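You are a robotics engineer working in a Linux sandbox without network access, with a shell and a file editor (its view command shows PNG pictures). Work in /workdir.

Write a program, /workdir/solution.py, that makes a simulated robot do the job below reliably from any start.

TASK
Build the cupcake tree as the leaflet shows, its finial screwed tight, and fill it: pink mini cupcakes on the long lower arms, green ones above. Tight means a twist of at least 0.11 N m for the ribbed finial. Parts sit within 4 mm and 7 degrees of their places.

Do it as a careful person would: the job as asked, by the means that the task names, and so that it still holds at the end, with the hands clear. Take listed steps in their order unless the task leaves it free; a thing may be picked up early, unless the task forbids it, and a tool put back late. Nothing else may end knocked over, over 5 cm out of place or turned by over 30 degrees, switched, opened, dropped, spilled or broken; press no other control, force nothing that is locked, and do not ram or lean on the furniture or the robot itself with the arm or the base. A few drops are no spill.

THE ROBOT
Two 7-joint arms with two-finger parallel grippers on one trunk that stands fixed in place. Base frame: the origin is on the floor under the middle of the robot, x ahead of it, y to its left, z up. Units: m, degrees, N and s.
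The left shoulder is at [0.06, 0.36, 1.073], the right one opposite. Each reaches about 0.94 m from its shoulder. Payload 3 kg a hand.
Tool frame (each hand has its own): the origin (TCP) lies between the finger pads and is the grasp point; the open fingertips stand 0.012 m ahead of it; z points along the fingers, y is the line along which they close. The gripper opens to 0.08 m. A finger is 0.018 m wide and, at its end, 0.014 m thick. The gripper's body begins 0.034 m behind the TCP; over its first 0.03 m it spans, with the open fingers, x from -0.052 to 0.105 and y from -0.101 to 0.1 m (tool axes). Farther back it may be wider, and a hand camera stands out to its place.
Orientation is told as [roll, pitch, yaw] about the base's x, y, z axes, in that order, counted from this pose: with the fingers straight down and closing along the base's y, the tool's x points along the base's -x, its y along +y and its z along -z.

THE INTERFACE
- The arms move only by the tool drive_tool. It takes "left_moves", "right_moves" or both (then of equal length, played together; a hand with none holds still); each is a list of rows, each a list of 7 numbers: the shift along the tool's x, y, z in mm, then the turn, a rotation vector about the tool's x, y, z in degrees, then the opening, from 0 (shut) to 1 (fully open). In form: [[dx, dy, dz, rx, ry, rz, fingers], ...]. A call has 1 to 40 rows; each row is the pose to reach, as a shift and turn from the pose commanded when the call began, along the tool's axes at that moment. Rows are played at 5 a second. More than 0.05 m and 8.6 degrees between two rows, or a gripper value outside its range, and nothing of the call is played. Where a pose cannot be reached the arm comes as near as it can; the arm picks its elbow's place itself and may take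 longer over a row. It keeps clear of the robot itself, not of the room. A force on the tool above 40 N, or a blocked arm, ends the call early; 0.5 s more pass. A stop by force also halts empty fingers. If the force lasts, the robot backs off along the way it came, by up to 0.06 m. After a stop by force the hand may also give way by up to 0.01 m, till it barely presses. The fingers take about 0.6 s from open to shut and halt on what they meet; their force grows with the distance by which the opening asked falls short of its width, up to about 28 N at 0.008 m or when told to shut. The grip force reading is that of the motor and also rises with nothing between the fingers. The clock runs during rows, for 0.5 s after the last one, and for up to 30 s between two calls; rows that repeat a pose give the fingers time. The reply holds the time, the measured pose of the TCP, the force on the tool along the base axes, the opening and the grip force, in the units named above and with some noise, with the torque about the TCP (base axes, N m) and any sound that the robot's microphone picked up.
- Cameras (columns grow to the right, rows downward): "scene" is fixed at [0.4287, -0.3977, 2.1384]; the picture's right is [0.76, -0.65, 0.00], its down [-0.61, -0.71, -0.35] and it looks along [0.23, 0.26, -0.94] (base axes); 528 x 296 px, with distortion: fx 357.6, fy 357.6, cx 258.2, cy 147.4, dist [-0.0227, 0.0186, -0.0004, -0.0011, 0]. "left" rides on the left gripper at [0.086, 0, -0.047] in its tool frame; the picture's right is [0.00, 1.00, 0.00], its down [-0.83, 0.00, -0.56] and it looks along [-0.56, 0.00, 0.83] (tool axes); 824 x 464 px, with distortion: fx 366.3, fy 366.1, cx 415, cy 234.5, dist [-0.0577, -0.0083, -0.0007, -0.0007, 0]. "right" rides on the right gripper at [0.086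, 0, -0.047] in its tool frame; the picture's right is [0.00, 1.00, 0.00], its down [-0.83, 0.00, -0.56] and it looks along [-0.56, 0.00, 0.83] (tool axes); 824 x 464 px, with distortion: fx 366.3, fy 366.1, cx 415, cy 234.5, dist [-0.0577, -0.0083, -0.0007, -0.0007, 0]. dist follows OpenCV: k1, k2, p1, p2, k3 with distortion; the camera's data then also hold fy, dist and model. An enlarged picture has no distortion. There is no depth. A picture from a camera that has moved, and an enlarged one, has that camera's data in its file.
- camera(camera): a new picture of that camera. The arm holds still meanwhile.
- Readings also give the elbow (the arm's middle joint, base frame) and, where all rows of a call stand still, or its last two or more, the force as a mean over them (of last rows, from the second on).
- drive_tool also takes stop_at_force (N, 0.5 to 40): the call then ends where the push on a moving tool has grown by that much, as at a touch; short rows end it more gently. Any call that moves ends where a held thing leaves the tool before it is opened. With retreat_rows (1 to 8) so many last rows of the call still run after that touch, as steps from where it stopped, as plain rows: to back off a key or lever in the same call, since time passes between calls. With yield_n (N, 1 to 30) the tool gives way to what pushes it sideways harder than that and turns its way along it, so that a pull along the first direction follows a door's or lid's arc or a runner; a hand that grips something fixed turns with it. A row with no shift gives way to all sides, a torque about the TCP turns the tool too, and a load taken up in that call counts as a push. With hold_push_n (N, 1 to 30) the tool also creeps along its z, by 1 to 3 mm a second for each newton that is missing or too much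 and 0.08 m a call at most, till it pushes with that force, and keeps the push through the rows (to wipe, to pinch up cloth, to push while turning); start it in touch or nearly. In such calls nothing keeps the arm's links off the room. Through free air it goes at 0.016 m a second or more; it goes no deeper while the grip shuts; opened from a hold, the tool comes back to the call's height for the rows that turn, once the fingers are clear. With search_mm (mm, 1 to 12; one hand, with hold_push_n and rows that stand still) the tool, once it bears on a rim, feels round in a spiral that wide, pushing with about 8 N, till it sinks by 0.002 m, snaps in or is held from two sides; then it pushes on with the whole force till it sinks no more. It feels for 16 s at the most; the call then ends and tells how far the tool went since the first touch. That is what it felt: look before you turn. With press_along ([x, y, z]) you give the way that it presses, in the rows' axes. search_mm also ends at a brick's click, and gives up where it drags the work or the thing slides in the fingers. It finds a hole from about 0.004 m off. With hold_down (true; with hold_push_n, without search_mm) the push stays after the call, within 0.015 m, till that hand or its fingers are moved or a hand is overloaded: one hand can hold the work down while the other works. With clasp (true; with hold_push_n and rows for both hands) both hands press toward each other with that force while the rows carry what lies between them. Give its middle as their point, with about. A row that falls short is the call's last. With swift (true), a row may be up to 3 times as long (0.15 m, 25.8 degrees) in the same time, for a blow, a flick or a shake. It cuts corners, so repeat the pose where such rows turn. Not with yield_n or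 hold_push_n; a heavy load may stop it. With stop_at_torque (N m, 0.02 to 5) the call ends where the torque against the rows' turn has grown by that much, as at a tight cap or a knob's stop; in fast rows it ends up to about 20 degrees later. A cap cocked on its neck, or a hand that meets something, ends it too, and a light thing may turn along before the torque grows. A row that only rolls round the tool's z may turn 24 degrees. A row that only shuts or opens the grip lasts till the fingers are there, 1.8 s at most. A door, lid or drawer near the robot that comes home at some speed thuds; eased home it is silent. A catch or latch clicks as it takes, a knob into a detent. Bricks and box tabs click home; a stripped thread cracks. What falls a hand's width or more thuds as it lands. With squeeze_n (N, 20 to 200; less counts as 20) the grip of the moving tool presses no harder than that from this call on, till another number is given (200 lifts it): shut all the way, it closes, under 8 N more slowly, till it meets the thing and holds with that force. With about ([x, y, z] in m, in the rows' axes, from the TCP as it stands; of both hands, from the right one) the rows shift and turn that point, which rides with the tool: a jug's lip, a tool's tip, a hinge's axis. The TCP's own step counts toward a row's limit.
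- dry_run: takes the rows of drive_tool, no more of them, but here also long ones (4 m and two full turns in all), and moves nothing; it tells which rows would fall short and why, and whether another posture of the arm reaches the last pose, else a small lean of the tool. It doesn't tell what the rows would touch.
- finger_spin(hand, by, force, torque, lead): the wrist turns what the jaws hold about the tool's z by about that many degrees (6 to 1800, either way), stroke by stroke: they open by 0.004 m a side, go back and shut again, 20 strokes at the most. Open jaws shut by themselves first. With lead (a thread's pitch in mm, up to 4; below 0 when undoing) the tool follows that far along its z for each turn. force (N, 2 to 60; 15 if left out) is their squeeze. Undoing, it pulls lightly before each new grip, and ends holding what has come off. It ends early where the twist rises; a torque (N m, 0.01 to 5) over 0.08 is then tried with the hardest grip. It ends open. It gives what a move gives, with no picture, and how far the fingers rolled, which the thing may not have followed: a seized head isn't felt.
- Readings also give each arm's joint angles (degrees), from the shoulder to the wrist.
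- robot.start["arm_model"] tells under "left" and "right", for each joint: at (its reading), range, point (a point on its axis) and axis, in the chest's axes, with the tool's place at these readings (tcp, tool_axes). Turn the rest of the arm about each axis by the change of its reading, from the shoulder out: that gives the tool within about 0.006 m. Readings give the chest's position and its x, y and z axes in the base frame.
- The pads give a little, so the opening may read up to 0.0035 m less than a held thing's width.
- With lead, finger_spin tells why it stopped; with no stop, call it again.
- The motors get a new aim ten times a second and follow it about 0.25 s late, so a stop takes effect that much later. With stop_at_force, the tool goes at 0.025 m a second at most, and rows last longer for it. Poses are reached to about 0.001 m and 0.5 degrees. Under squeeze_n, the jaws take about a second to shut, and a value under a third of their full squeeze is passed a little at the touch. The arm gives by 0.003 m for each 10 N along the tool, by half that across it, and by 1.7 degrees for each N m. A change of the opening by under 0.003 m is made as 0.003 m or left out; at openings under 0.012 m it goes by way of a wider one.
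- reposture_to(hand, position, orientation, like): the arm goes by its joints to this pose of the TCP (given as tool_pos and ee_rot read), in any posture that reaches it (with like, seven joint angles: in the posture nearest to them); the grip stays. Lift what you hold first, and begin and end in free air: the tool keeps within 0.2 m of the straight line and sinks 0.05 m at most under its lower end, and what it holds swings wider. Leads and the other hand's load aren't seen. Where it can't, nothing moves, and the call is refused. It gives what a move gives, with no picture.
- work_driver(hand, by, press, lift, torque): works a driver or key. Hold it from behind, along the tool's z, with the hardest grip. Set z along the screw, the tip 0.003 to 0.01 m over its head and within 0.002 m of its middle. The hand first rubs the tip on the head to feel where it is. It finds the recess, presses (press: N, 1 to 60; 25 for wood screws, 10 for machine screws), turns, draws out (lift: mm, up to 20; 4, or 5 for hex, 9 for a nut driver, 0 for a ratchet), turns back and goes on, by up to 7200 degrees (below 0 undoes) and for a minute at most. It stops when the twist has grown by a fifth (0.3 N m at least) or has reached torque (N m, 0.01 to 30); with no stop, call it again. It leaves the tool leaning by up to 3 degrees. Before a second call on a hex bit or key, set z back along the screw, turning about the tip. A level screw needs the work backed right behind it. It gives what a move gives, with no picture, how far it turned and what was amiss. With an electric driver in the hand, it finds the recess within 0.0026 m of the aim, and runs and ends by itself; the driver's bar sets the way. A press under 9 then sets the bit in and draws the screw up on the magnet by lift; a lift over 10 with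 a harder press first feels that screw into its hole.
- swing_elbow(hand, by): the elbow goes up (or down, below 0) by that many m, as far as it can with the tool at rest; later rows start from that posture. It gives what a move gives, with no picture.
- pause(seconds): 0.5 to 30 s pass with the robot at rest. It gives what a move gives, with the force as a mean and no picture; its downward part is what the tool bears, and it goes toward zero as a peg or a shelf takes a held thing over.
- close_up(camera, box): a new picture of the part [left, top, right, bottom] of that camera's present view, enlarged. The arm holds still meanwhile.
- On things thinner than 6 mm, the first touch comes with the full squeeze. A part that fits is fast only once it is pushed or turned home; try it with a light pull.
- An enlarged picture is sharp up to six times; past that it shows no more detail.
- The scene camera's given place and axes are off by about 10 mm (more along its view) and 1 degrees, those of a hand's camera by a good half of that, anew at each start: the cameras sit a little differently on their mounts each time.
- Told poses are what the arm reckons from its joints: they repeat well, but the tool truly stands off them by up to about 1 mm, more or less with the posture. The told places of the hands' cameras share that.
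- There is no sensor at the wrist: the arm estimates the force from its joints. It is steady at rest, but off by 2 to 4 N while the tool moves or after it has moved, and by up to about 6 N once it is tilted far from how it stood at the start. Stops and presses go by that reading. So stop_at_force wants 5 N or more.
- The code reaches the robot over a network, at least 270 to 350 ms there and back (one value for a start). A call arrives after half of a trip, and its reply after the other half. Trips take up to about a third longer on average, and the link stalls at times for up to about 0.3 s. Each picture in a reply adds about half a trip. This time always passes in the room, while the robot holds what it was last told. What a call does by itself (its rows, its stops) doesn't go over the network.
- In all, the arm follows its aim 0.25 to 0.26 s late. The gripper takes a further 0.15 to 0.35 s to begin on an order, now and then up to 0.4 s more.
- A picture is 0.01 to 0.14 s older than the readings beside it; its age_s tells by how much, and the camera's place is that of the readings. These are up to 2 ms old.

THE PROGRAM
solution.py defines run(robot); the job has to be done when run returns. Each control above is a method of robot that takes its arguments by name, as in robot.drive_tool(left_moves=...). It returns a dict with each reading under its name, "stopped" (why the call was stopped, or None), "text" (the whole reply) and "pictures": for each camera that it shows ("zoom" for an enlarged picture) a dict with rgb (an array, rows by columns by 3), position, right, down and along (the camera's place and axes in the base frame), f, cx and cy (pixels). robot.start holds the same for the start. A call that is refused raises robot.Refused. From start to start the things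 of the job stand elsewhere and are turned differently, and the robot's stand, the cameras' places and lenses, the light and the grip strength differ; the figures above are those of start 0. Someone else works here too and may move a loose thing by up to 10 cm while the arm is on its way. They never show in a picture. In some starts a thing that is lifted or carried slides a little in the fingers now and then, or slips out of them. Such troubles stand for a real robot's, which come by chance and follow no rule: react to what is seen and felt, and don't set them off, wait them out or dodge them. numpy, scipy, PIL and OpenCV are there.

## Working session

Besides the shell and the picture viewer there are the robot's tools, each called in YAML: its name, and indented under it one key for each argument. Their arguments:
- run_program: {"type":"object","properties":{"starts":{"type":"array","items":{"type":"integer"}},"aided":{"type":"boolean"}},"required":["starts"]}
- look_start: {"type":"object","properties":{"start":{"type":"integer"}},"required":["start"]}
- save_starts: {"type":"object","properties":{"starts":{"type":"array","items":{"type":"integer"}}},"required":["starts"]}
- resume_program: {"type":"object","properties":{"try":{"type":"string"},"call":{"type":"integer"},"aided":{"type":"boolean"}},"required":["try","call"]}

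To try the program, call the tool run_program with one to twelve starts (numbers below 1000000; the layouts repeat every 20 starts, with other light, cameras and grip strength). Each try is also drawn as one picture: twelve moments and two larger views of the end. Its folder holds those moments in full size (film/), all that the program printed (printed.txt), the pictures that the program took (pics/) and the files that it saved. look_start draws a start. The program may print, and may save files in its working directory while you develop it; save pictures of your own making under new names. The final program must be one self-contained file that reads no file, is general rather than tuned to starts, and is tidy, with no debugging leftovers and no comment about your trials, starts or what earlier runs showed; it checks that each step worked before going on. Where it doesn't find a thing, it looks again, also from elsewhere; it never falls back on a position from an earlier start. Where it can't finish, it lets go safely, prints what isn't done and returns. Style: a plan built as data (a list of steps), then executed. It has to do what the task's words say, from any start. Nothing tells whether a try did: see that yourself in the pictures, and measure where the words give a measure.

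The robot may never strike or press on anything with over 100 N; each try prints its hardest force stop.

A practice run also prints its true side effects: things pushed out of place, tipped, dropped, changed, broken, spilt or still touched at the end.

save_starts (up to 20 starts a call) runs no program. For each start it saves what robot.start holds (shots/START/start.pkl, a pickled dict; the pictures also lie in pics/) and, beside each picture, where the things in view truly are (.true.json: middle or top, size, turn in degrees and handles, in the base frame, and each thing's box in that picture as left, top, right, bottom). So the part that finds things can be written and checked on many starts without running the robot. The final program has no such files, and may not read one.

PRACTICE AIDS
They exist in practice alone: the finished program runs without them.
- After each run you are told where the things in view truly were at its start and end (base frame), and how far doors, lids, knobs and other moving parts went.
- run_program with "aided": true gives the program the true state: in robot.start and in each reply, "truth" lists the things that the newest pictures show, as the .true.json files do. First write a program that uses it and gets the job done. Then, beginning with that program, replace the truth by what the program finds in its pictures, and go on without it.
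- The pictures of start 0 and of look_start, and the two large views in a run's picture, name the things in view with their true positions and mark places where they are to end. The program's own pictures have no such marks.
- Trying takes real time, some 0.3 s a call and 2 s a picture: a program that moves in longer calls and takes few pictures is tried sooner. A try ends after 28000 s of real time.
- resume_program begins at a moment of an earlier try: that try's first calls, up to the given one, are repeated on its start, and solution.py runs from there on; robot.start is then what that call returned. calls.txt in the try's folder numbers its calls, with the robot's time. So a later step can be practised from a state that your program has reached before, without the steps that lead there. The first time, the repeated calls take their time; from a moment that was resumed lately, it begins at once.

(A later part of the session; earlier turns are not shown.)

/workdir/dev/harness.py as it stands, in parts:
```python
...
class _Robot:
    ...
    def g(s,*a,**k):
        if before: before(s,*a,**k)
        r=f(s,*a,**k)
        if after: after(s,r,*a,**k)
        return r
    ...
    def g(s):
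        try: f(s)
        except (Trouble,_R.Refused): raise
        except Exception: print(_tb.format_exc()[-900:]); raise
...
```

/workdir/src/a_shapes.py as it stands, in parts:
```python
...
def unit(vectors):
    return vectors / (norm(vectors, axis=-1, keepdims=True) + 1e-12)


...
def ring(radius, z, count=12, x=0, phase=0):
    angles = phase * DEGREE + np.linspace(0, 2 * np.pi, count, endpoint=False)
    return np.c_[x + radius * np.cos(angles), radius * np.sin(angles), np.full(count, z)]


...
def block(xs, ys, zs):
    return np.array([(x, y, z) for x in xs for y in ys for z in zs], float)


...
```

run_program:
  starts: [35,36,37,38,39,40,41,42]

```text
start 35: the program ran to its end; ended at 951 s after 400 calls; force stops 0; side effects: none; picture: runs/048_start35/film.png
truly, at the start (base frame, m): cupcake tree foot middle [0.795, -0.05, 0.77], turned -60.0 degrees; six-sided post middle [0.855, -0.21, 0.858], turned -90.0 degrees; arm hub middle [0.655, -0.19, 0.79], turned -90.0 degrees; long cup arm middle [0.71, 0.322, 0.778], turned 0.0 degrees; pink mini cupcake middle [0.655, -0.272, 0.774], turned -90.0 degrees; long cup arm middle [0.71, 0.214, 0.778], turned 0.0 degrees; pink mini cupcake middle [0.655, -0.347, 0.774], turned -90.0 degrees; long cup arm middle [0.71, 0.106, 0.778], turned 0.0 degrees; pink mini cupcake middle [0.655, -0.422, 0.774], turned -90.0 degrees; arm hub middle [0.743, -0.19, 0.79], turned -90.0 degrees; short cup arm middle [0.69, 0.268, 0.778], turned 0.0 degrees; green mini cupcake middle [0.73, -0.272, 0.774], turned -90.0 degrees; short cup arm middle [0.69, 0.16, 0.778], turned 0.0 degrees; green mini cupcake middle [0.73, -0.347, 0.774], turned -90.0 degrees; short cup arm middle [0.69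, 0.052, 0.778], turned 0.0 degrees; green mini cupcake middle [0.73, -0.422, 0.774], turned -90.0 degrees
truly, at the end (base frame, m): cupcake tree foot middle [0.751, -0.062, 0.77], turned -40.0 degrees; six-sided post middle [0.751, -0.062, 0.866], turned -101.0 degrees; arm hub middle [0.751, -0.062, 0.836], turned -41.0 degrees; long cup arm middle [0.766, 0.013, 0.873], turned 79.0 degrees; pink mini cupcake middle [0.836, -0.134, 0.91], turned -85.0 degrees; long cup arm middle [0.68, -0.086, 0.873], turned -161.0 degrees; pink mini cupcake middle [0.773, 0.048, 0.911], turned -168.0 degrees; long cup arm middle [0.809, -0.111, 0.873], turned -41.0 degrees; pink mini cupcake middle [0.646, -0.098, 0.911], turned -59.0 degrees; arm hub middle [0.751, -0.062, 0.916], turned -100.0 degrees; short cup arm middle [0.709, -0.026, 0.954], turned 140.0 degrees; green mini cupcake middle [0.82, -0.038, 0.991], turned -70.0 degrees; short cup arm middle [0.741, -0.117, 0.954], turned -100.0 degrees; green mini cupcake middle [0.739, -0.132, 0.991], turned -72.0 degrees; short cup arm middle [0.804, -0.043, 0.954], turned 20.0 degrees; green mini cupcake middle [0.697, -0.014, 0.991], turned -58.0 degrees
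calls 400 time 950.7 cpu 100 wall 2024

start 36: the program ran to its end; ended at 978 s after 421 calls; force stops 0; side effects: none; picture: runs/048_start36/film.png
truly, at the start (base frame, m): cupcake tree foot middle [0.795, -0.05, 0.77], turned -60.0 degrees; six-sided post middle [0.855, -0.21, 0.858], turned -90.0 degrees; arm hub middle [0.655, -0.19, 0.79], turned -90.0 degrees; long cup arm middle [0.71, 0.322, 0.778], turned 0.0 degrees; pink mini cupcake middle [0.655, -0.272, 0.774], turned -90.0 degrees; long cup arm middle [0.71, 0.214, 0.778], turned 0.0 degrees; pink mini cupcake middle [0.655, -0.347, 0.774], turned -90.0 degrees; long cup arm middle [0.71, 0.106, 0.778], turned 0.0 degrees; pink mini cupcake middle [0.655, -0.422, 0.774], turned -90.0 degrees; arm hub middle [0.743, -0.19, 0.79], turned -90.0 degrees; short cup arm middle [0.69, 0.268, 0.778], turned 0.0 degrees; green mini cupcake middle [0.73, -0.272, 0.774], turned -90.0 degrees; short cup arm middle [0.69, 0.16, 0.778], turned 0.0 degrees; green mini cupcake middle [0.73, -0.347, 0.774], turned -90.0 degrees; short cup arm middle [0.69, 0.052, 0.778], turned 0.0 degrees; green mini cupcake middle [0.73, -0.422, 0.774], turned -90.0 degrees
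truly, at the end (base frame, m): cupcake tree foot middle [0.751, -0.061, 0.77], turned -40.0 degrees; six-sided post middle [0.751, -0.061, 0.866], turned -40.0 degrees; arm hub middle [0.751, -0.061, 0.836], turned -41.0 degrees; long cup arm middle [0.765, 0.013, 0.873], turned 79.0 degrees; pink mini cupcake middle [0.835, -0.134, 0.91], turned -84.0 degrees; long cup arm middle [0.679, -0.086, 0.873], turned -161.0 degrees; pink mini cupcake middle [0.772, 0.047, 0.911], turned -167.0 degrees; long cup arm middle [0.808, -0.111, 0.873], turned -41.0 degrees; pink mini cupcake middle [0.646, -0.098, 0.911], turned -61.0 degrees; arm hub middle [0.751, -0.061, 0.916], turned -101.0 degrees; short cup arm middle [0.708, -0.025, 0.954], turned 139.0 degrees; green mini cupcake middle [0.819, -0.037, 0.991], turned -71.0 degrees; short cup arm middle [0.741, -0.116, 0.954], turned -101.0 degrees; green mini cupcake middle [0.696, -0.014, 0.991], turned -50.0 degrees; short cup arm middle [0.804, -0.043, 0.954], turned 19.0 degrees; green mini cupcake middle [0.739, -0.131, 0.991], turned -64.0 degrees
Setback: a green cupcake is not where it should be
calls 421 time 977.5 cpu 113 wall 2086

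start 37: the program ran to its end; ended at 909 s after 393 calls; force stops 0; side effects: none; picture: runs/048_start37/film.png
truly, at the start (base frame, m): cupcake tree foot middle [0.795, -0.05, 0.77], turned -60.0 degrees; six-sided post middle [0.855, -0.21, 0.858], turned -90.0 degrees; arm hub middle [0.655, -0.19, 0.79], turned -90.0 degrees; long cup arm middle [0.71, 0.322, 0.778], turned 0.0 degrees; pink mini cupcake middle [0.655, -0.272, 0.774], turned -90.0 degrees; long cup arm middle [0.71, 0.214, 0.778], turned 0.0 degrees; pink mini cupcake middle [0.655, -0.347, 0.774], turned -90.0 degrees; long cup arm middle [0.71, 0.106, 0.778], turned 0.0 degrees; pink mini cupcake middle [0.655, -0.422, 0.774], turned -90.0 degrees; arm hub middle [0.743, -0.19, 0.79], turned -90.0 degrees; short cup arm middle [0.69, 0.268, 0.778], turned 0.0 degrees; green mini cupcake middle [0.73, -0.272, 0.774], turned -90.0 degrees; short cup arm middle [0.69, 0.16, 0.778], turned 0.0 degrees; green mini cupcake middle [0.73, -0.347, 0.774], turned -90.0 degrees; short cup arm middle [0.69, 0.052, 0.778], turned 0.0 degrees; green mini cupcake middle [0.73, -0.422, 0.774], turned -90.0 degrees
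truly, at the end (base frame, m): cupcake tree foot middle [0.751, -0.061, 0.77], turned -44.0 degrees; six-sided post middle [0.751, -0.061, 0.866], turned -45.0 degrees; arm hub middle [0.751, -0.061, 0.836], turned -45.0 degrees; long cup arm middle [0.771, 0.012, 0.873], turned 75.0 degrees; pink mini cupcake middle [0.78, 0.046, 0.911], turned -175.0 degrees; long cup arm middle [0.678, -0.081, 0.873], turned -165.0 degrees; pink mini cupcake middle [0.83, -0.139, 0.91], turned -84.0 degrees; long cup arm middle [0.805, -0.115, 0.873], turned -45.0 degrees; pink mini cupcake middle [0.644, -0.09, 0.911], turned -59.0 degrees; arm hub middle [0.751, -0.061, 0.916], turned -105.0 degrees; short cup arm middle [0.712, -0.022, 0.954], turned 135.0 degrees; green mini cupcake middle [0.7, -0.009, 0.991], turned -70.0 degrees; short cup arm middle [0.737, -0.115, 0.954], turned -105.0 degrees; green mini cupcake middle [0.82, -0.043, 0.992], turned -69.0 degrees; short cup arm middle [0.805, -0.047, 0.954], turned 15.0 degrees; green mini cupcake middle [0.732, -0.13, 0.991], turned -65.0 degrees
calls 393 time 909.2 cpu 90 wall 1911

start 38: the program ran to its end; ended at 906 s after 391 calls; force stops 0; side effects: none; picture: runs/048_start38/film.png
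truly, at the start (base frame, m): cupcake tree foot middle [0.795, -0.05, 0.77], turned -60.0 degrees; six-sided post middle [0.855, -0.21, 0.858], turned -90.0 degrees; arm hub middle [0.655, -0.19, 0.79], turned -90.0 degrees; long cup arm middle [0.71, 0.322, 0.778], turned 0.0 degrees; pink mini cupcake middle [0.655, -0.272, 0.774], turned -90.0 degrees; long cup arm middle [0.71, 0.214, 0.778], turned 0.0 degrees; pink mini cupcake middle [0.655, -0.347, 0.774], turned -90.0 degrees; long cup arm middle [0.71, 0.106, 0.778], turned 0.0 degrees; pink mini cupcake middle [0.655, -0.422, 0.774], turned -90.0 degrees; arm hub middle [0.743, -0.19, 0.79], turned -90.0 degrees; short cup arm middle [0.69, 0.268, 0.778], turned 0.0 degrees; green mini cupcake middle [0.73, -0.272, 0.774], turned -90.0 degrees; short cup arm middle [0.69, 0.16, 0.778], turned 0.0 degrees; green mini cupcake middle [0.73, -0.347, 0.774], turned -90.0 degrees; short cup arm middle [0.69, 0.052, 0.778], turned 0.0 degrees; green mini cupcake middle [0.73, -0.422, 0.774], turned -90.0 degrees
truly, at the end (base frame, m): cupcake tree foot middle [0.751, -0.05, 0.77], turned -44.0 degrees; six-sided post middle [0.751, -0.05, 0.866], turned -47.0 degrees; arm hub middle [0.751, -0.05, 0.836], turned -47.0 degrees; long cup arm middle [0.774, 0.023, 0.873], turned 73.0 degrees; pink mini cupcake middle [0.827, -0.13, 0.91], turned -81.0 degrees; long cup arm middle [0.677, -0.067, 0.873], turned -167.0 degrees; pink mini cupcake middle [0.784, 0.057, 0.911], turned -170.0 degrees; long cup arm middle [0.803, -0.105, 0.873], turned -47.0 degrees; pink mini cupcake middle [0.643, -0.074, 0.911], turned -57.0 degrees; arm hub middle [0.751, -0.05, 0.916], turned -107.0 degrees; short cup arm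 middle [0.713, -0.009, 0.954], turned 133.0 degrees; green mini cupcake middle [0.703, 0.004, 0.991], turned -70.0 degrees; short cup arm middle [0.735, -0.103, 0.954], turned -107.0 degrees; green mini cupcake middle [0.821, -0.034, 0.992], turned -69.0 degrees; short cup arm middle [0.806, -0.038, 0.954], turned 13.0 degrees; green mini cupcake middle [0.73, -0.118, 0.991], turned -67.0 degrees
calls 391 time 905.8 cpu 101 wall 2004

start 39: the program ran to its end; ended at 1035 s after 426 calls; force stops 0; side effects: none; picture: runs/048_start39/film.png
truly, at the start (base frame, m): cupcake tree foot middle [0.795, -0.05, 0.77], turned -60.0 degrees; six-sided post middle [0.855, -0.21, 0.858], turned -90.0 degrees; arm hub middle [0.655, -0.19, 0.79], turned -90.0 degrees; long cup arm middle [0.71, 0.322, 0.778], turned 0.0 degrees; pink mini cupcake middle [0.655, -0.272, 0.774], turned -90.0 degrees; long cup arm middle [0.71, 0.214, 0.778], turned 0.0 degrees; pink mini cupcake middle [0.655, -0.347, 0.774], turned -90.0 degrees; long cup arm middle [0.71, 0.106, 0.778], turned 0.0 degrees; pink mini cupcake middle [0.655, -0.422, 0.774], turned -90.0 degrees; arm hub middle [0.743, -0.19, 0.79], turned -90.0 degrees; short cup arm middle [0.69, 0.268, 0.778], turned 0.0 degrees; green mini cupcake middle [0.73, -0.272, 0.774], turned -90.0 degrees; short cup arm middle [0.69, 0.16, 0.778], turned 0.0 degrees; green mini cupcake middle [0.73, -0.347, 0.774], turned -90.0 degrees; short cup arm middle [0.69, 0.052, 0.778], turned 0.0 degrees; green mini cupcake middle [0.73, -0.422, 0.774], turned -90.0 degrees
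truly, at the end (base frame, m): cupcake tree foot middle [0.751, -0.061, 0.77], turned -40.0 degrees; six-sided post middle [0.751, -0.061, 0.866], turned -43.0 degrees; arm hub middle [0.751, -0.061, 0.836], turned -43.0 degrees; long cup arm middle [0.679, -0.083, 0.873], turned -163.0 degrees; pink mini cupcake middle [0.833, -0.138, 0.91], turned -87.0 degrees; long cup arm middle [0.769, 0.013, 0.873], turned 77.0 degrees; pink mini cupcake middle [0.695, -0.386, 0.77], turned 144.0 degrees; long cup arm middle [0.807, -0.113, 0.873], turned -43.0 degrees; pink mini cupcake middle [0.777, 0.047, 0.911], turned -164.0 degrees; arm hub middle [0.751, -0.061, 0.916], turned -103.0 degrees; short cup arm middle [0.711, -0.022, 0.954], turned 137.0 degrees; green mini cupcake middle [0.73, -0.272, 0.774], turned -90.0 degrees; short cup arm middle [0.738, -0.115, 0.954], turned -103.0 degrees; green mini cupcake middle [0.73, -0.347, 0.774], turned -90.0 degrees; short cup arm middle [0.805, -0.045, 0.954], turned 16.0 degrees; green mini cupcake middle [0.73, -0.422, 0.774], turned -90.0 degrees
Setback: the pink cupcake does not sit in the right hand as it should
Note stand_up #373 pink cupcake [ 693. -387.  774.] tilt 106 heading -137
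Note stood #376 [ 695. -387.  772.] tilt 105
Note stand_up #376 pink cupcake [ 695. -387.  772.] tilt 105 heading -134
Setback: the right hand met something over the pink cupcake
Note stand_up #390 pink cupcake [ 692. -387.  774.] tilt 106 heading -132
Setback: the right hand met something over the pink cupcake
Note stand_up #403 pink cupcake [ 692. -387.  774.] tilt 106 heading -132
Setback: the right hand met something over the pink cupcake
Note stand_up #418 pink cupcake [ 692. -387.  774.] tilt 106 heading -132
Setback: the right hand met something over the pink cupcake
Not done: pink cupcakes, green cupcakes
calls 426 time 1034.8 cpu 174 wall 2228

start 40: the program ran to its end; ended at 638 s after 323 calls; force stops 0; side effects: none; picture: runs/048_start40/film.png
truly, at the start (base frame, m): cupcake tree foot middle [0.795, -0.05, 0.77], turned -60.0 degrees; six-sided post middle [0.855, -0.21, 0.858], turned -90.0 degrees; arm hub middle [0.655, -0.19, 0.79], turned -90.0 degrees; long cup arm middle [0.71, 0.322, 0.778], turned 0.0 degrees; pink mini cupcake middle [0.655, -0.272, 0.774], turned -90.0 degrees; long cup arm middle [0.71, 0.214, 0.778], turned 0.0 degrees; pink mini cupcake middle [0.655, -0.347, 0.774], turned -90.0 degrees; long cup arm middle [0.71, 0.106, 0.778], turned 0.0 degrees; pink mini cupcake middle [0.655, -0.422, 0.774], turned -90.0 degrees; arm hub middle [0.743, -0.19, 0.79], turned -90.0 degrees; short cup arm middle [0.69, 0.268, 0.778], turned 0.0 degrees; green mini cupcake middle [0.73, -0.272, 0.774], turned -90.0 degrees; short cup arm middle [0.69, 0.16, 0.778], turned 0.0 degrees; green mini cupcake middle [0.73, -0.347, 0.774], turned -90.0 degrees; short cup arm middle [0.69, 0.052, 0.778],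 turned 0.0 degrees; green mini cupcake middle [0.73, -0.422, 0.774], turned -90.0 degrees
truly, at the end (base frame, m): cupcake tree foot middle [0.751, -0.062, 0.77], turned -41.0 degrees; six-sided post middle [0.751, -0.062, 0.866], turned -101.0 degrees; arm hub middle [0.751, -0.062, 0.836], turned -41.0 degrees; long cup arm middle [0.68, -0.087, 0.873], turned -161.0 degrees; pink mini cupcake middle [0.655, -0.272, 0.774], turned -90.0 degrees; long cup arm middle [0.766, 0.013, 0.873], turned 79.0 degrees; pink mini cupcake middle [0.655, -0.347, 0.774], turned -90.0 degrees; long cup arm middle [0.809, -0.112, 0.873], turned -41.0 degrees; pink mini cupcake middle [0.655, -0.422, 0.774], turned -90.0 degrees; arm hub middle [0.752, -0.062, 0.916], turned -101.0 degrees; short cup arm middle [0.69, 0.268, 0.778], turned 0.0 degrees; green mini cupcake middle [0.73, -0.272, 0.774], turned -90.0 degrees; short cup arm middle [0.69, 0.16, 0.778], turned 0.0 degrees; green mini cupcake middle [0.73, -0.347, 0.774], turned -90.0 degrees; short cup arm middle [0.659, -0.004, 0.772], turned 20.0 degrees; green mini cupcake middle [0.73, -0.422, 0.774], turned -90.0 degrees
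Setback: the right hand did not get where it should: stopped in row 7 (right hand): the held thing left the tool; the commanded pose is now the measured one
Setback: a short arm is not to be found
Setback: a short arm is not to be found
Setback: a short arm is not to be found
Setback: a short arm is not to be found
Not done: short arms, finial, pink cupcakes, green cupcakes
calls 323 time 637.9 cpu 129 wall 1399

start 41: the program ran to its end; ended at 929 s after 408 calls; force stops 0; side effects: none; picture: runs/048_start41/film.png
truly, at the start (base frame, m): cupcake tree foot middle [0.795, -0.05, 0.77], turned -60.0 degrees; six-sided post middle [0.855, -0.21, 0.858], turned -90.0 degrees; arm hub middle [0.655, -0.19, 0.79], turned -90.0 degrees; long cup arm middle [0.71, 0.322, 0.778], turned 0.0 degrees; pink mini cupcake middle [0.655, -0.272, 0.774], turned -90.0 degrees; long cup arm middle [0.71, 0.214, 0.778], turned 0.0 degrees; pink mini cupcake middle [0.655, -0.347, 0.774], turned -90.0 degrees; long cup arm middle [0.71, 0.106, 0.778], turned 0.0 degrees; pink mini cupcake middle [0.655, -0.422, 0.774], turned -90.0 degrees; arm hub middle [0.743, -0.19, 0.79], turned -90.0 degrees; short cup arm middle [0.69, 0.268, 0.778], turned 0.0 degrees; green mini cupcake middle [0.73, -0.272, 0.774], turned -90.0 degrees; short cup arm middle [0.69, 0.16, 0.778], turned 0.0 degrees; green mini cupcake middle [0.73, -0.347, 0.774], turned -90.0 degrees; short cup arm middle [0.69, 0.052, 0.778], turned 0.0 degrees; green mini cupcake middle [0.73, -0.422, 0.774], turned -90.0 degrees
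truly, at the end (base frame, m): cupcake tree foot middle [0.749, -0.061, 0.77], turned -41.0 degrees; six-sided post middle [0.749, -0.06, 0.866], turned -102.0 degrees; arm hub middle [0.749, -0.06, 0.836], turned -42.0 degrees; long cup arm middle [0.677, -0.084, 0.873], turned -162.0 degrees; pink mini cupcake middle [0.832, -0.135, 0.91], turned -82.0 degrees; long cup arm middle [0.765, 0.014, 0.873], turned 78.0 degrees; pink mini cupcake middle [0.643, -0.095, 0.911], turned -69.0 degrees; long cup arm middle [0.806, -0.111, 0.873], turned -42.0 degrees; pink mini cupcake middle [0.773, 0.049, 0.911], turned -160.0 degrees; arm hub middle [0.749, -0.06, 0.916], turned -102.0 degrees; short cup arm middle [0.707, -0.023, 0.954], turned 138.0 degrees; green mini cupcake middle [0.695, -0.012, 0.991], turned -71.0 degrees; short cup arm middle [0.738, -0.115, 0.954], turned -102.0 degrees; green mini cupcake middle [0.817, -0.037, 0.992], turned -80.0 degrees; short cup arm middle [0.802, -0.042, 0.954], turned 18.0 degrees; green mini cupcake middle [0.735, -0.13, 0.991], turned -64.0 degrees
calls 408 time 928.8 cpu 92 wall 1916

start 42: the program ran to its end; ended at 952 s after 407 calls; force stops 0; side effects: none; picture: runs/048_start42/film.png
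truly, at the start (base frame, m): cupcake tree foot middle [0.795, -0.05, 0.77], turned -60.0 degrees; six-sided post middle [0.855, -0.21, 0.858], turned -90.0 degrees; arm hub middle [0.655, -0.19, 0.79], turned -90.0 degrees; long cup arm middle [0.71, 0.322, 0.778], turned 0.0 degrees; pink mini cupcake middle [0.655, -0.272, 0.774], turned -90.0 degrees; long cup arm middle [0.71, 0.214, 0.778], turned 0.0 degrees; pink mini cupcake middle [0.655, -0.347, 0.774], turned -90.0 degrees; long cup arm middle [0.71, 0.106, 0.778], turned 0.0 degrees; pink mini cupcake middle [0.655, -0.422, 0.774], turned -90.0 degrees; arm hub middle [0.743, -0.19, 0.79], turned -90.0 degrees; short cup arm middle [0.69, 0.268, 0.778], turned 0.0 degrees; green mini cupcake middle [0.73, -0.272, 0.774], turned -90.0 degrees; short cup arm middle [0.69, 0.16, 0.778], turned 0.0 degrees; green mini cupcake middle [0.73, -0.347, 0.774], turned -90.0 degrees; short cup arm middle [0.69, 0.052, 0.778], turned 0.0 degrees; green mini cupcake middle [0.73, -0.422, 0.774], turned -90.0 degrees
truly, at the end (base frame, m): cupcake tree foot middle [0.751, -0.049, 0.77], turned -45.0 degrees; six-sided post middle [0.751, -0.049, 0.866], turned -107.0 degrees; arm hub middle [0.752, -0.049, 0.836], turned -47.0 degrees; long cup arm middle [0.677, -0.066, 0.873], turned -167.0 degrees; pink mini cupcake middle [0.827, -0.131, 0.91], turned -82.0 degrees; long cup arm middle [0.774, 0.023, 0.873], turned 73.0 degrees; pink mini cupcake middle [0.642, -0.073, 0.911], turned -63.0 degrees; long cup arm middle [0.803, -0.105, 0.873], turned -47.0 degrees; pink mini cupcake middle [0.785, 0.057, 0.911], turned -162.0 degrees; arm hub middle [0.751, -0.049, 0.916], turned -108.0 degrees; short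 cup arm middle [0.714, -0.007, 0.954], turned 132.0 degrees; green mini cupcake middle [0.703, 0.006, 0.991], turned -69.0 degrees; short cup arm middle [0.734, -0.102, 0.954], turned -108.0 degrees; green mini cupcake middle [0.73, -0.117, 0.991], turned -74.0 degrees; short cup arm middle [0.806, -0.037, 0.954], turned 12.0 degrees; green mini cupcake middle [0.822, -0.033, 0.991], turned -66.0 degrees
calls 407 time 951.7 cpu 91 wall 1972
```

```bash
cd /workdir; grep -n "" runs/048_start39/log.txt | sed -n '/#34[0-9]/,$p' | cut -c1-260 | head -70; echo; grep -n "" runs/048_start40/log.txt | tail -32 | cut -c1-420
```

```text
199:  #341 pink cupcake held e0.29 c0.61 moved [-0.1  0.2 -4.7  0.  -2.4  0. ]  BAD
200:Setback: the pink cupcake does not sit in the right hand as it should
201:  #347 holds_load False
202:  survey floor 0.7506 16 [('gre', 730, -423, 751, -4), ('gre', 732, -274, 751, 91), ('gre', 731, -349, 750, -134)]
203:  #368 pink cupcake e0.39 c0.03 moved [ 5.3  2.7 -0.2 -0.   0.   0.4]  BAD
204:  #370 pink cupcake e0.44 c0.03 moved [ 3.9  4.4  0.1  0.1  0.2 -0.1]  BAD
205:  find_fallen [(array([ 701., -388.,  769.]), np.float64(130.0))]
206:  #372 pink cupcake e0.81 c1.00 moved [ -2.8  -8.4  -3.2  36.5 -26.2  30.1]  
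207:  #373 pink cupcake e0.74 c1.00 moved [-0.2 -0.   0.1 -0.1 -0.   0.2]  
208:== pink cupcakes call 371 t 885
209:Note stand_up #373 pink cupcake [ 693. -387.  774.] tilt 106 heading -137
210:  pick right pink cupcake [ 708.89 -370.53  780.35] yaw 46 lean 84
211:  #375 pink cupcake e0.83 c1.00 moved [  2.1   1.1  -0.7  -0.9  -1.4 -10.3]  
212:  holds w 0.0558 f 0.1 J [-35.  36.  30. 118.   4.  18. -61.]
213:Note stood #376 [ 695. -387.  772.] tilt 105
214:== pink cupcakes call 374 t 902
215:Note stand_up #376 pink cupcake [ 695. -387.  772.] tilt 105 heading -134
216:  pick right pink cupcake [ 710.65 -370.37  778.18] yaw 47 lean 76
217:  #378 pink cupcake e0.82 c1.00 moved [ 0.4  0.2  0.1 -0.2  0.3  0.3]  
218:  #382 drive_tool F [-1.0, -1.2, 0.3] w 0.0558 stopped in row 1 (right hand): the force on the tool changed by as much as was asked; the commanded pose now l
219:  #382 feel 6 N True off [ 0.14 -0.24 35.25] F [-1.  -1.2  0.3] J7 -69 model -49
220:Setback: the right hand met something over the pink cupcake
221:  survey floor 0.7506 17 [('gre', 730, -423, 751, -4), ('gre', 732, -274, 751, 91), ('gre', 731, -349, 750, -134), ('pin', 711, -370, 778, -133)]
222:  #390 pink cupcake e0.81 c1.00 moved [-2.6 -2.1  1.1  1.   1.1 -8.3]  
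223:== pink cupcakes call 389 t 938
224:Note stand_up #390 pink cupcake [ 692. -387.  774.] tilt 106 heading -132
225:  pick right pink cupcake [ 708.27 -370.67  780.57] yaw 46 lean 76
226:  #392 pink cupcake e0.84 c1.00 moved [ 2.2  2.1 -1.1 -0.8 -1.1  4.5]  
227:  #395 drive_tool F [-0.5, -0.4, -1.0] w 0.0558 stopped in row 2 (right hand): the force on the tool changed by as much as was asked; the commanded pose now l
228:  #395 feel 6 N True off [ 0.21  0.2  31.4 ] F [-0.5 -0.4 -1. ] J7 -58 model -48
229:Setback: the right hand met something over the pink cupcake
230:  survey floor 0.7506 17 [('gre', 730, -423, 751, -4), ('gre', 732, -274, 751, 91), ('gre', 731, -349, 750, -134), ('pin', 711, -370, 778, -133)]
231:  #403 pink cupcake e0.81 c1.00 moved [-2.7 -2.2  1.2  1.   0.9 -6. ]  
232:== pink cupcakes call 402 t 973
233:Note stand_up #403 pink cupcake [ 692. -387.  774.] tilt 106 heading -132
234:  pick right pink cupcake [ 708.   -370.58  780.84] yaw 45 lean 76
235:  #405 pink cupcake e0.80 c1.00 moved [ 2.1  2.3 -0.6 -0.2 -0.4  2.9]  
236:  #410 drive_tool F [-0.3, -0.2, 0.8] w 0.0558 stopped in row 2 (right hand): the force on the tool changed by as much as was asked; the commanded pose now l
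237:  #410 feel 6 N True off [-0.04  0.4  31.59] F [-0.3 -0.2  0.8] J7 -52 model -47
238:Setback: the right hand met something over the pink cupcake
239:  survey floor 0.7506 17 [('gre', 730, -423, 751, -4), ('gre', 732, -274, 751, 91), ('gre', 731, -349, 750, -134), ('pin', 710, -371, 778, -133)]
240:  #418 pink cupcake e0.78 c1.00 moved [-1.9 -1.8  0.5  0.1  0.6 -2. ]  
241:== pink cupcakes call 417 t 1009
242:Note stand_up #418 pink cupcake [ 692. -387.  774.] tilt 106 heading -132
243:  pick right pink cupcake [ 708.33 -370.69  780.64] yaw 46 lean 76
244:  #420 pink cupcake e0.76 c1.00 moved [ 2.2  2.  -0.8 -0.4 -0.5 -0.6]  
245:  #424 drive_tool F [0.4, -0.4, -0.2] w 0.0558 stopped in row 1 (right hand): the force on the tool changed by as much as was asked; the commanded pose now l
246:  #424 feel 6 N True off [-0.73 -0.45 33.82] F [ 0.4 -0.4 -0.2] J7 -49 model -49
247:Setback: the right hand met something over the pink cupcake
248:Not done: pink cupcakes, green cupcakes

131:  #243 short arm e0.16 c0.15 moved [ 2.9  1.2 -0.3  0.6 -0.  -5. ]  BAD
132:  #245 short arm e0.23 c0.15 moved [-2.5 -2.6  0.   0.2 -0.2  2.4]  BAD
133:  #247 short arm e0.18 c0.11 moved [-0.2 -2.5  0.6  0.5  0.1  0.7]  BAD
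134:  find_fallen [(array([676.,   2., 760.]), np.float64(31.0))]
135:  #250 short arm e0.17 c0.92 moved [ 4.9 -2.3  0.5  0.2 -0.  -1.8]  BAD
136:  #252 short arm e0.18 c0.92 moved [ 2.7 -2.9  1.1 -0.4  0.4  2.1]  BAD
137:Setback: a short arm is not to be found
138:  survey floor 0.7499 16 [('pin', 653, -273, 749, -18), ('pin', 653, -422, 749, -109), ('pin', 653, -349, 750, 112), ('gre', 727, -423, 749, -114), ('gre', 729, -274, 751, 153), ('gre', 727, -347, 751, 41), ('sho', 655, 267, 780, 0), ('sho', 656, 159, 781, -1), ('fin', 797, -311, 750, 13)]
139:  #271 short arm e0.19 c0.07 moved [ 4.3 -3.5  0.3  0.   0.3 -0.8]  BAD
140:  #273 short arm e0.18 c0.03 moved [ 4.5 -1.3  0.4 -0.1  0.2 -0.4]  BAD
141:  #275 short arm e0.23 c0.23 moved [-2.2  3.2  0.3  0.1  0.4 -3. ]  BAD
142:  #277 short arm e0.14 c0.15 moved [ 2.6  2.5 -0.1 -0.1 -0.4 -3.6]  BAD
143:  #279 short arm e0.22 c0.11 moved [-2.4 -2.3 -0.4 -0.4  0.3  2.4]  BAD
144:  #281 short arm e0.19 c0.11 moved [-1.3 -1.9 -0.1  0.2 -0.4  1. ]  BAD
145:  find_fallen [(array([675.,   1., 756.]), np.float64(37.0))]
146:  #284 short arm e0.15 c1.00 moved [ 0.1  1.  -0.2 -0.2  0.  -2.3]  BAD
147:  #286 short arm e0.17 c0.92 moved [-0.3  0.3  0.5  0.3 -0.3  2.4]  BAD
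148:Setback: a short arm is not to be found
149:  survey floor 0.7499 16 [('pin', 653, -273, 749, -18), ('pin', 653, -422, 749, -109), ('pin', 653, -349, 750, 112), ('gre', 727, -423, 749, -114), ('gre', 729, -274, 751, 153), ('gre', 727, -347, 751, 41), ('sho', 655, 267, 780, 0), ('sho', 656, 159, 781, -1), ('fin', 797, -311, 750, 13)]
150:  #305 short arm e0.21 c0.03 moved [ 4.3 -3.5  0.1  0.1  0.3 -0.3]  BAD
151:  #307 short arm e0.16 c0.03 moved [ 4.4  1.9  0.7  0.3  0.3 -0.4]  BAD
152:  #309 short arm e0.18 c0.15 moved [ 4.   1.5 -0.6 -0.1 -0.7 -3.7]  BAD
153:  #311 short arm e0.13 c0.15 moved [ 2.5  1.  -0.3 -0.1 -0.6 -3.3]  BAD
154:  #313 short arm e0.21 c0.11 moved [-2.5 -2.  -0.1 -0.2 -0.2  3. ]  BAD
155:  #315 short arm e0.19 c0.11 moved [-1.  -2.7  0.2 -0.  -0.1 -0.1]  BAD
156:  find_fallen [(array([676.,   3., 758.]), np.float64(33.0))]
157:  #318 short arm e0.46 c0.68 moved [ -5.3 -11.4   9.7  24.1 -12.6  -5.8]  
158:  #319 short arm e0.34 c0.72 moved [ 0.4 -0.7 -0.2 -0.   0.1 -0.3]  BAD
159:  #321 short arm e0.36 c0.52 moved [  2.7  -3.3   4.7  11.4  14.8 -18.6]  
160:  #322 short arm e0.32 c0.52 moved [ 0.   0.  -0.  -0.3  0.1 -0. ]  BAD
161:Setback: a short arm is not to be found
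162:Not done: short arms, finial, pink cupcakes, green cupcakes
```

View /workdir/runs/048_start40/film.png

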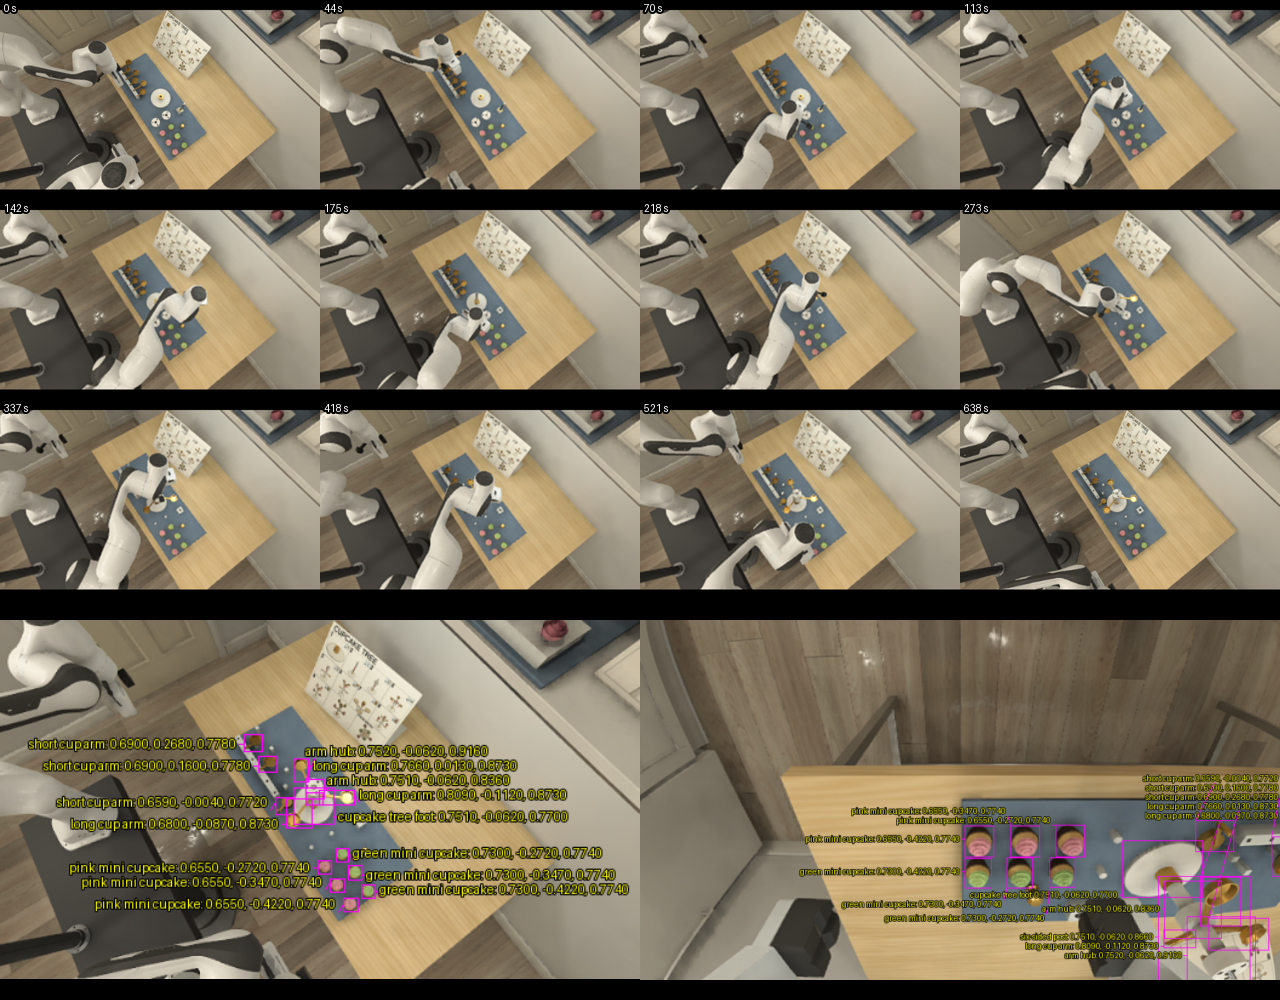

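```bash
cd /workdir; sed -n 108,130p runs/048_start40/log.txt | cut -c1-330; sed -n 185,199p runs/048_start39/log.txt | cut -c1-250; python3 - <<'E'
import cv2,numpy as np,glob
f=['runs/048_start40/%s_short.jpg'%n for n in (250,252,318,321)]+['runs/048_start39/%s_pink.jpg'%n for n in (341,373,378,392)]
I=[cv2.resize(cv2.imread(x),(618,348)) for x in f]
cv2.imwrite('pics/g.png',np.vstack([np.hstack(I[i:i+2]) for i in range(0,8,2)]))
E
```

```text
  #176 hub e0.96 c1.00 moved [ 0.2  0.1 -0.2 -0.   0.  -0.1]  
  pick right short arm [655.57  51.44 780.56] yaw -1 lean -10
  #178 short arm e0.92 c1.00 moved [-0.5  1.  -1.3  0.1  0.2  0.5]  
  #181 feel 8 N False off [-0.01  0.38  0.26] F [-0.5 -0.6 -0.2] J7 57 model 34
  #183 drive_tool F [0.4, 0.3, -0.8] w 0.0 stopped in row 7 (right hand): the held thing left the tool; the commanded pose is now the measured one
  #183 follow failed: from [668.  52. 794.] hd -0 tilt 10 roll 79 [ 16.   53.8  23.1  84.8 -36.9  40.4  56.9] to [669.  52. 874.] hd -0 tilt 10 roll 79 at [669.  52. 872.] hd -0 tilt 10 roll 79 [ 14.4  45.9  25.7  86.7 -32.9  46.5  54.1] 7 ['stopped in row 7 (right hand): the held thing left the tool; the commanded pose is now t
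Setback: the right hand did not get where it should: stopped in row 7 (right hand): the held thing left the tool; the commanded pose is now the measured one
  #183 holds_load False
  survey floor 0.7499 16 [('pin', 653, -273, 749, -18), ('pin', 653, -422, 749, -109), ('pin', 653, -349, 750, 112), ('gre', 727, -423, 749, -114), ('gre', 729, -274, 751, 153), ('gre', 727, -347, 751, 41), ('sho', 655, 267, 780, 0), ('sho', 656, 159, 781, -1), ('fin', 797, -311, 750, 13)]
  #204 short arm e0.20 c0.07 moved [ 4.8 -3.6  0.5 -0.2  0.3  1.1]  BAD
  #206 short arm e0.13 c0.03 moved [ 0.1 -0.1  0.2  0.  -0.1 -0. ]  BAD
  #208 short arm e0.22 c0.23 moved [-2.9  3.4 -0.3  0.3 -0.1 -2.3]  BAD
  #210 short arm e0.16 c0.15 moved [ 2.1  1.8 -0.4  0.1 -0.9 -3.7]  BAD
  #212 short arm e0.22 c0.15 moved [-2.2 -2.7 -0.2 -0.5  0.1  2.1]  BAD
  #214 short arm e0.19 c0.11 moved [ 0.1 -2.1  0.4 -0.   0.3  1.3]  BAD
  find_fallen [(array([673.,  -1., 758.]), np.float64(34.0))]
  #216 short arm e0.17 c0.52 moved [2.4 1.2 0.1 0.7 0.2 1. ]  BAD
  #218 short arm e0.21 c0.23 moved [ 7.   2.7  1.1  0.3  1.  -0.3]  BAD
Setback: a short arm is not to be found
  survey floor 0.7499 16 [('pin', 653, -273, 749, -18), ('pin', 653, -422, 749, -109), ('pin', 653, -349, 750, 112), ('gre', 727, -423, 749, -114), ('gre', 729, -274, 751, 153), ('gre', 727, -347, 751, 41), ('sho', 655, 267, 780, 0), ('sho', 656, 159, 781, -1), ('fin', 797, -311, 750, 13)]
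  #237 short arm e0.23 c0.07 moved [ 1.8 -3.5  0.3  0.3 -0.1 -0.5]  BAD
  #239 short arm e0.15 c0.03 moved [ 3.7 -1.7  0.3  0.1  0.2 -0.5]  BAD
  #241 short arm e0.19 c0.23 moved [-2.1  3.6  0.5 -0.1  0.3 -2.9]  BAD
  #319 feel 6 N False off [ 0.43 -0.29  0.3 ] F [0.6 0.3 1.5] J7 -83 model -70
  #322 pink cupcake e0.75 c1.00 moved [-0.3 -0.5  0.9  0.1 -0.1  0.1]  
== pink cupcakes call 321 t 785
  #325 long arm e0.91 c1.00 moved [ 0.   0.1 -0.1  0.1  0.   0. ]  
  pick right pink cupcake [ 656.12 -350.18  749.81] yaw 10 lean 0
  #327 pink cupcake e0.77 c1.00 moved [ 1.1 -2.6  1.5  0.1 -0.3  0.3]  
  #330 feel 6 N False off [ 0.44 -0.28  0.21] F [0.5 1.6 0. ] J7 -7 model -9
  #332 pinch 55.8>45.5:46.0(0.0) 46.0>43.7:43.3(1.1)
  holds w 0.0433 f 0.3 J [ -3.  29.   4. 117.  -3.  34.  -7.]
  #334 pink cupcake held e0.66 c0.74 moved [-0.2 -0.2 -1.4  0.1 -2.6 -0. ]  
  #335 ['heard: thud']
  #336 pink cupcake held e0.40 c0.61 moved [ 1.6 -0.  11.6  0.  -6.7  0. ]  
  #339 drive_tool F [2.7, 1.8, 2.1] w 0.0429 stopped in row 1 (right hand): the force on the tool changed by as much as was asked; the commanded pose now l
  #339 feel 6 N True off [0.47 0.31 7.04] F [2.7 1.8 2.1] J7 -2 model -7
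  #341 pink cupcake held e0.29 c0.61 moved [-0.1  0.2 -4.7  0.  -2.4  0. ]  BAD
```

View /workdir/pics/g.png

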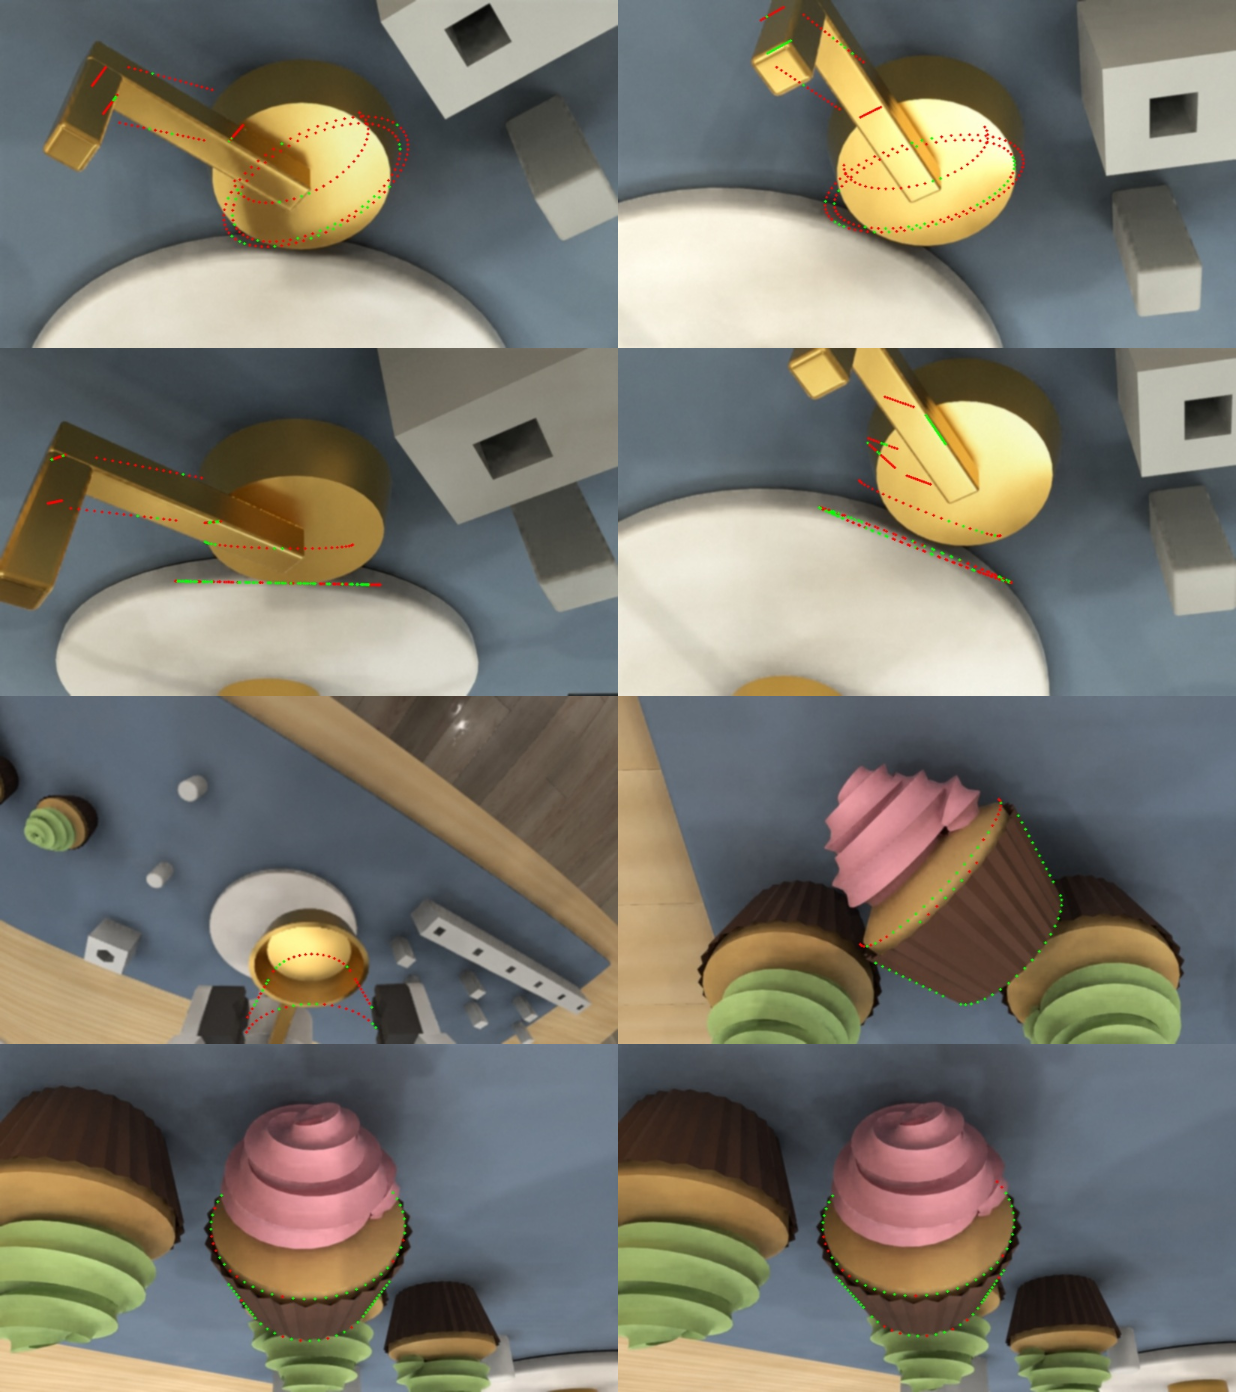

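```bash
cd /workdir/dev; cat > t41.py <<'E'
from lib import *
def rest(name,P,com):
    # steepest descent of the height of the centre of mass over directions
    rng=np.random.default_rng(0); N=unit(rng.normal(size=(1500,3))); Q=P-com
    h=lambda n:-(n@Q.T).min(-1)
    s=.04
    for it in range(260):
        T=unit(N[:,None]+s*unit(rng.normal(size=(len(N),14,3)))); T=np.concatenate([T,N[:,None]],1)
        N=T[np.arange(len(N)),h(T).argmin(1)]; s=.04 if it<200 else .01
    out=[]
    for n in N:
        n=n*(1,np.sign(n[1]),1)
        for o in out:
            if o[0]@n>.99: o[1]+=1; break
        else: out.append([n,1])
    print(name,com)
    for n,c in sorted(out,key=lambda o:-o[1]): print('  up in part frame',n,'tilt %.0f share %.2f h %.1f'%(np.degrees(np.arccos(n[2])),c/len(N),h(n)))
for L in(50,90):
    P=np.vstack([block((-4,L),(-4,4),(0,8)),block((-4,4),(-4,4),(-24,0)),ring(19.5,8,48,x=L),ring(23.6,20.3,48,x=L)])
    m=np.array([6310,(L+4)*64,1536.]); c=np.array([(L,0,12.2),(L/2-2,0,4),(0,0,-12)]); rest('arm %d'%L,P,m@c/m.sum())
E
python3 t41.py; cd ..; grep -l "left the tool\|holds_load False" runs/0[0-4]*/log.txt | tr '\n' ' '; sed -n '/#37[0-9]/,$p' runs/048_start39/calls.txt | head -0; grep -n "^ *\(379\|380\|381\|382\)" runs/048_start39/calls.txt | cut -c1-600; ls runs/048_start39/state3* runs/048_start40/state1*
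```

```text
arm 50 [34.95  0.    6.4 ]
  up in part frame [-0.44  0.    0.9 ] tilt 26 share 0.36 h 13.7
  up in part frame [0.08 0.94 0.32] tilt 71 share 0.33 h 16.7
  up in part frame [ 0.  0. -1.] tilt 180 share 0.31 h 13.9
  up in part frame [ 1.  0. -0.] tilt 90 share 0.01 h 39.0
  up in part frame [0.   0.9  0.43] tilt 64 share 0.00 h 16.9
arm 90 [59.63  0.    5.96]
  up in part frame [0.05 0.95 0.31] tilt 72 share 0.35 h 16.4
  up in part frame [ 0.17  0.   -0.99] tilt 170 share 0.31 h 13.0
  up in part frame [-0.25  0.37  0.9 ] tilt 26 share 0.23 h 14.4
  up in part frame [-0.27  0.    0.96] tilt 16 share 0.10 h 13.9
  up in part frame [ 1.  0. -0.] tilt 90 share 0.00 h 63.6
  up in part frame [0.19 0.98 0.04] tilt 88 share 0.00 h 17.2
runs/015_start10/log.txt runs/015_start12/log.txt runs/020_start11/log.txt runs/020_start13/log.txt runs/020_start15/log.txt runs/020_start16/log.txt runs/020_start19/log.txt runs/020_start20/log.txt runs/020_start21/log.txt runs/020_start22/log.txt runs/021_start1/log.txt runs/021_start2/log.txt runs/021_start3/log.txt runs/021_start4/log.txt runs/022_start17/log.txt runs/022_start18/log.txt runs/024_start17/log.txt runs/024_start18/log.txt runs/024_start3/log.txt runs/024_start7/log.txt runs/024_start9/log.txt runs/025_start17/log.txt runs/026_start17/log.txt runs/028_start17/log.txt runs/029_start17/log.txt runs/030_start17/log.txt runs/031_start17/log.txt runs/032_start17/log.txt runs/035_start17/log.txt runs/036_start17/log.txt runs/037_start17/log.txt runs/038_start17/log.txt runs/041_start17/log.txt runs/042_start29/log.txt runs/042_start30/log.txt runs/042_start31/log.txt runs/042_start32/log.txt runs/042_start33/log.txt runs/042_start34/log.txt runs/044_start31/log.txt runs/045_start31/log.txt runs/046_start17/log.txt runs/047_start17/log.txt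 runs/048_start35/log.txt runs/048_start36/log.txt runs/048_start37/log.txt runs/048_start38/log.txt runs/048_start39/log.txt runs/048_start40/log.txt runs/048_start41/log.txt runs/048_start42/log.txt 379:379 919.2 s camera
380:380 921.4 s drive_tool
381:381 922.5 s drive_tool
382:382 923.9 s drive_tool
runs/048_start39/state321.pk
runs/048_start39/state37.pk
runs/048_start39/state371.pk
runs/048_start39/state374.pk
runs/048_start39/state389.pk
runs/048_start40/state110.pk
runs/048_start40/state133.pk
runs/048_start40/state155.pk
runs/048_start40/state173.pk
```

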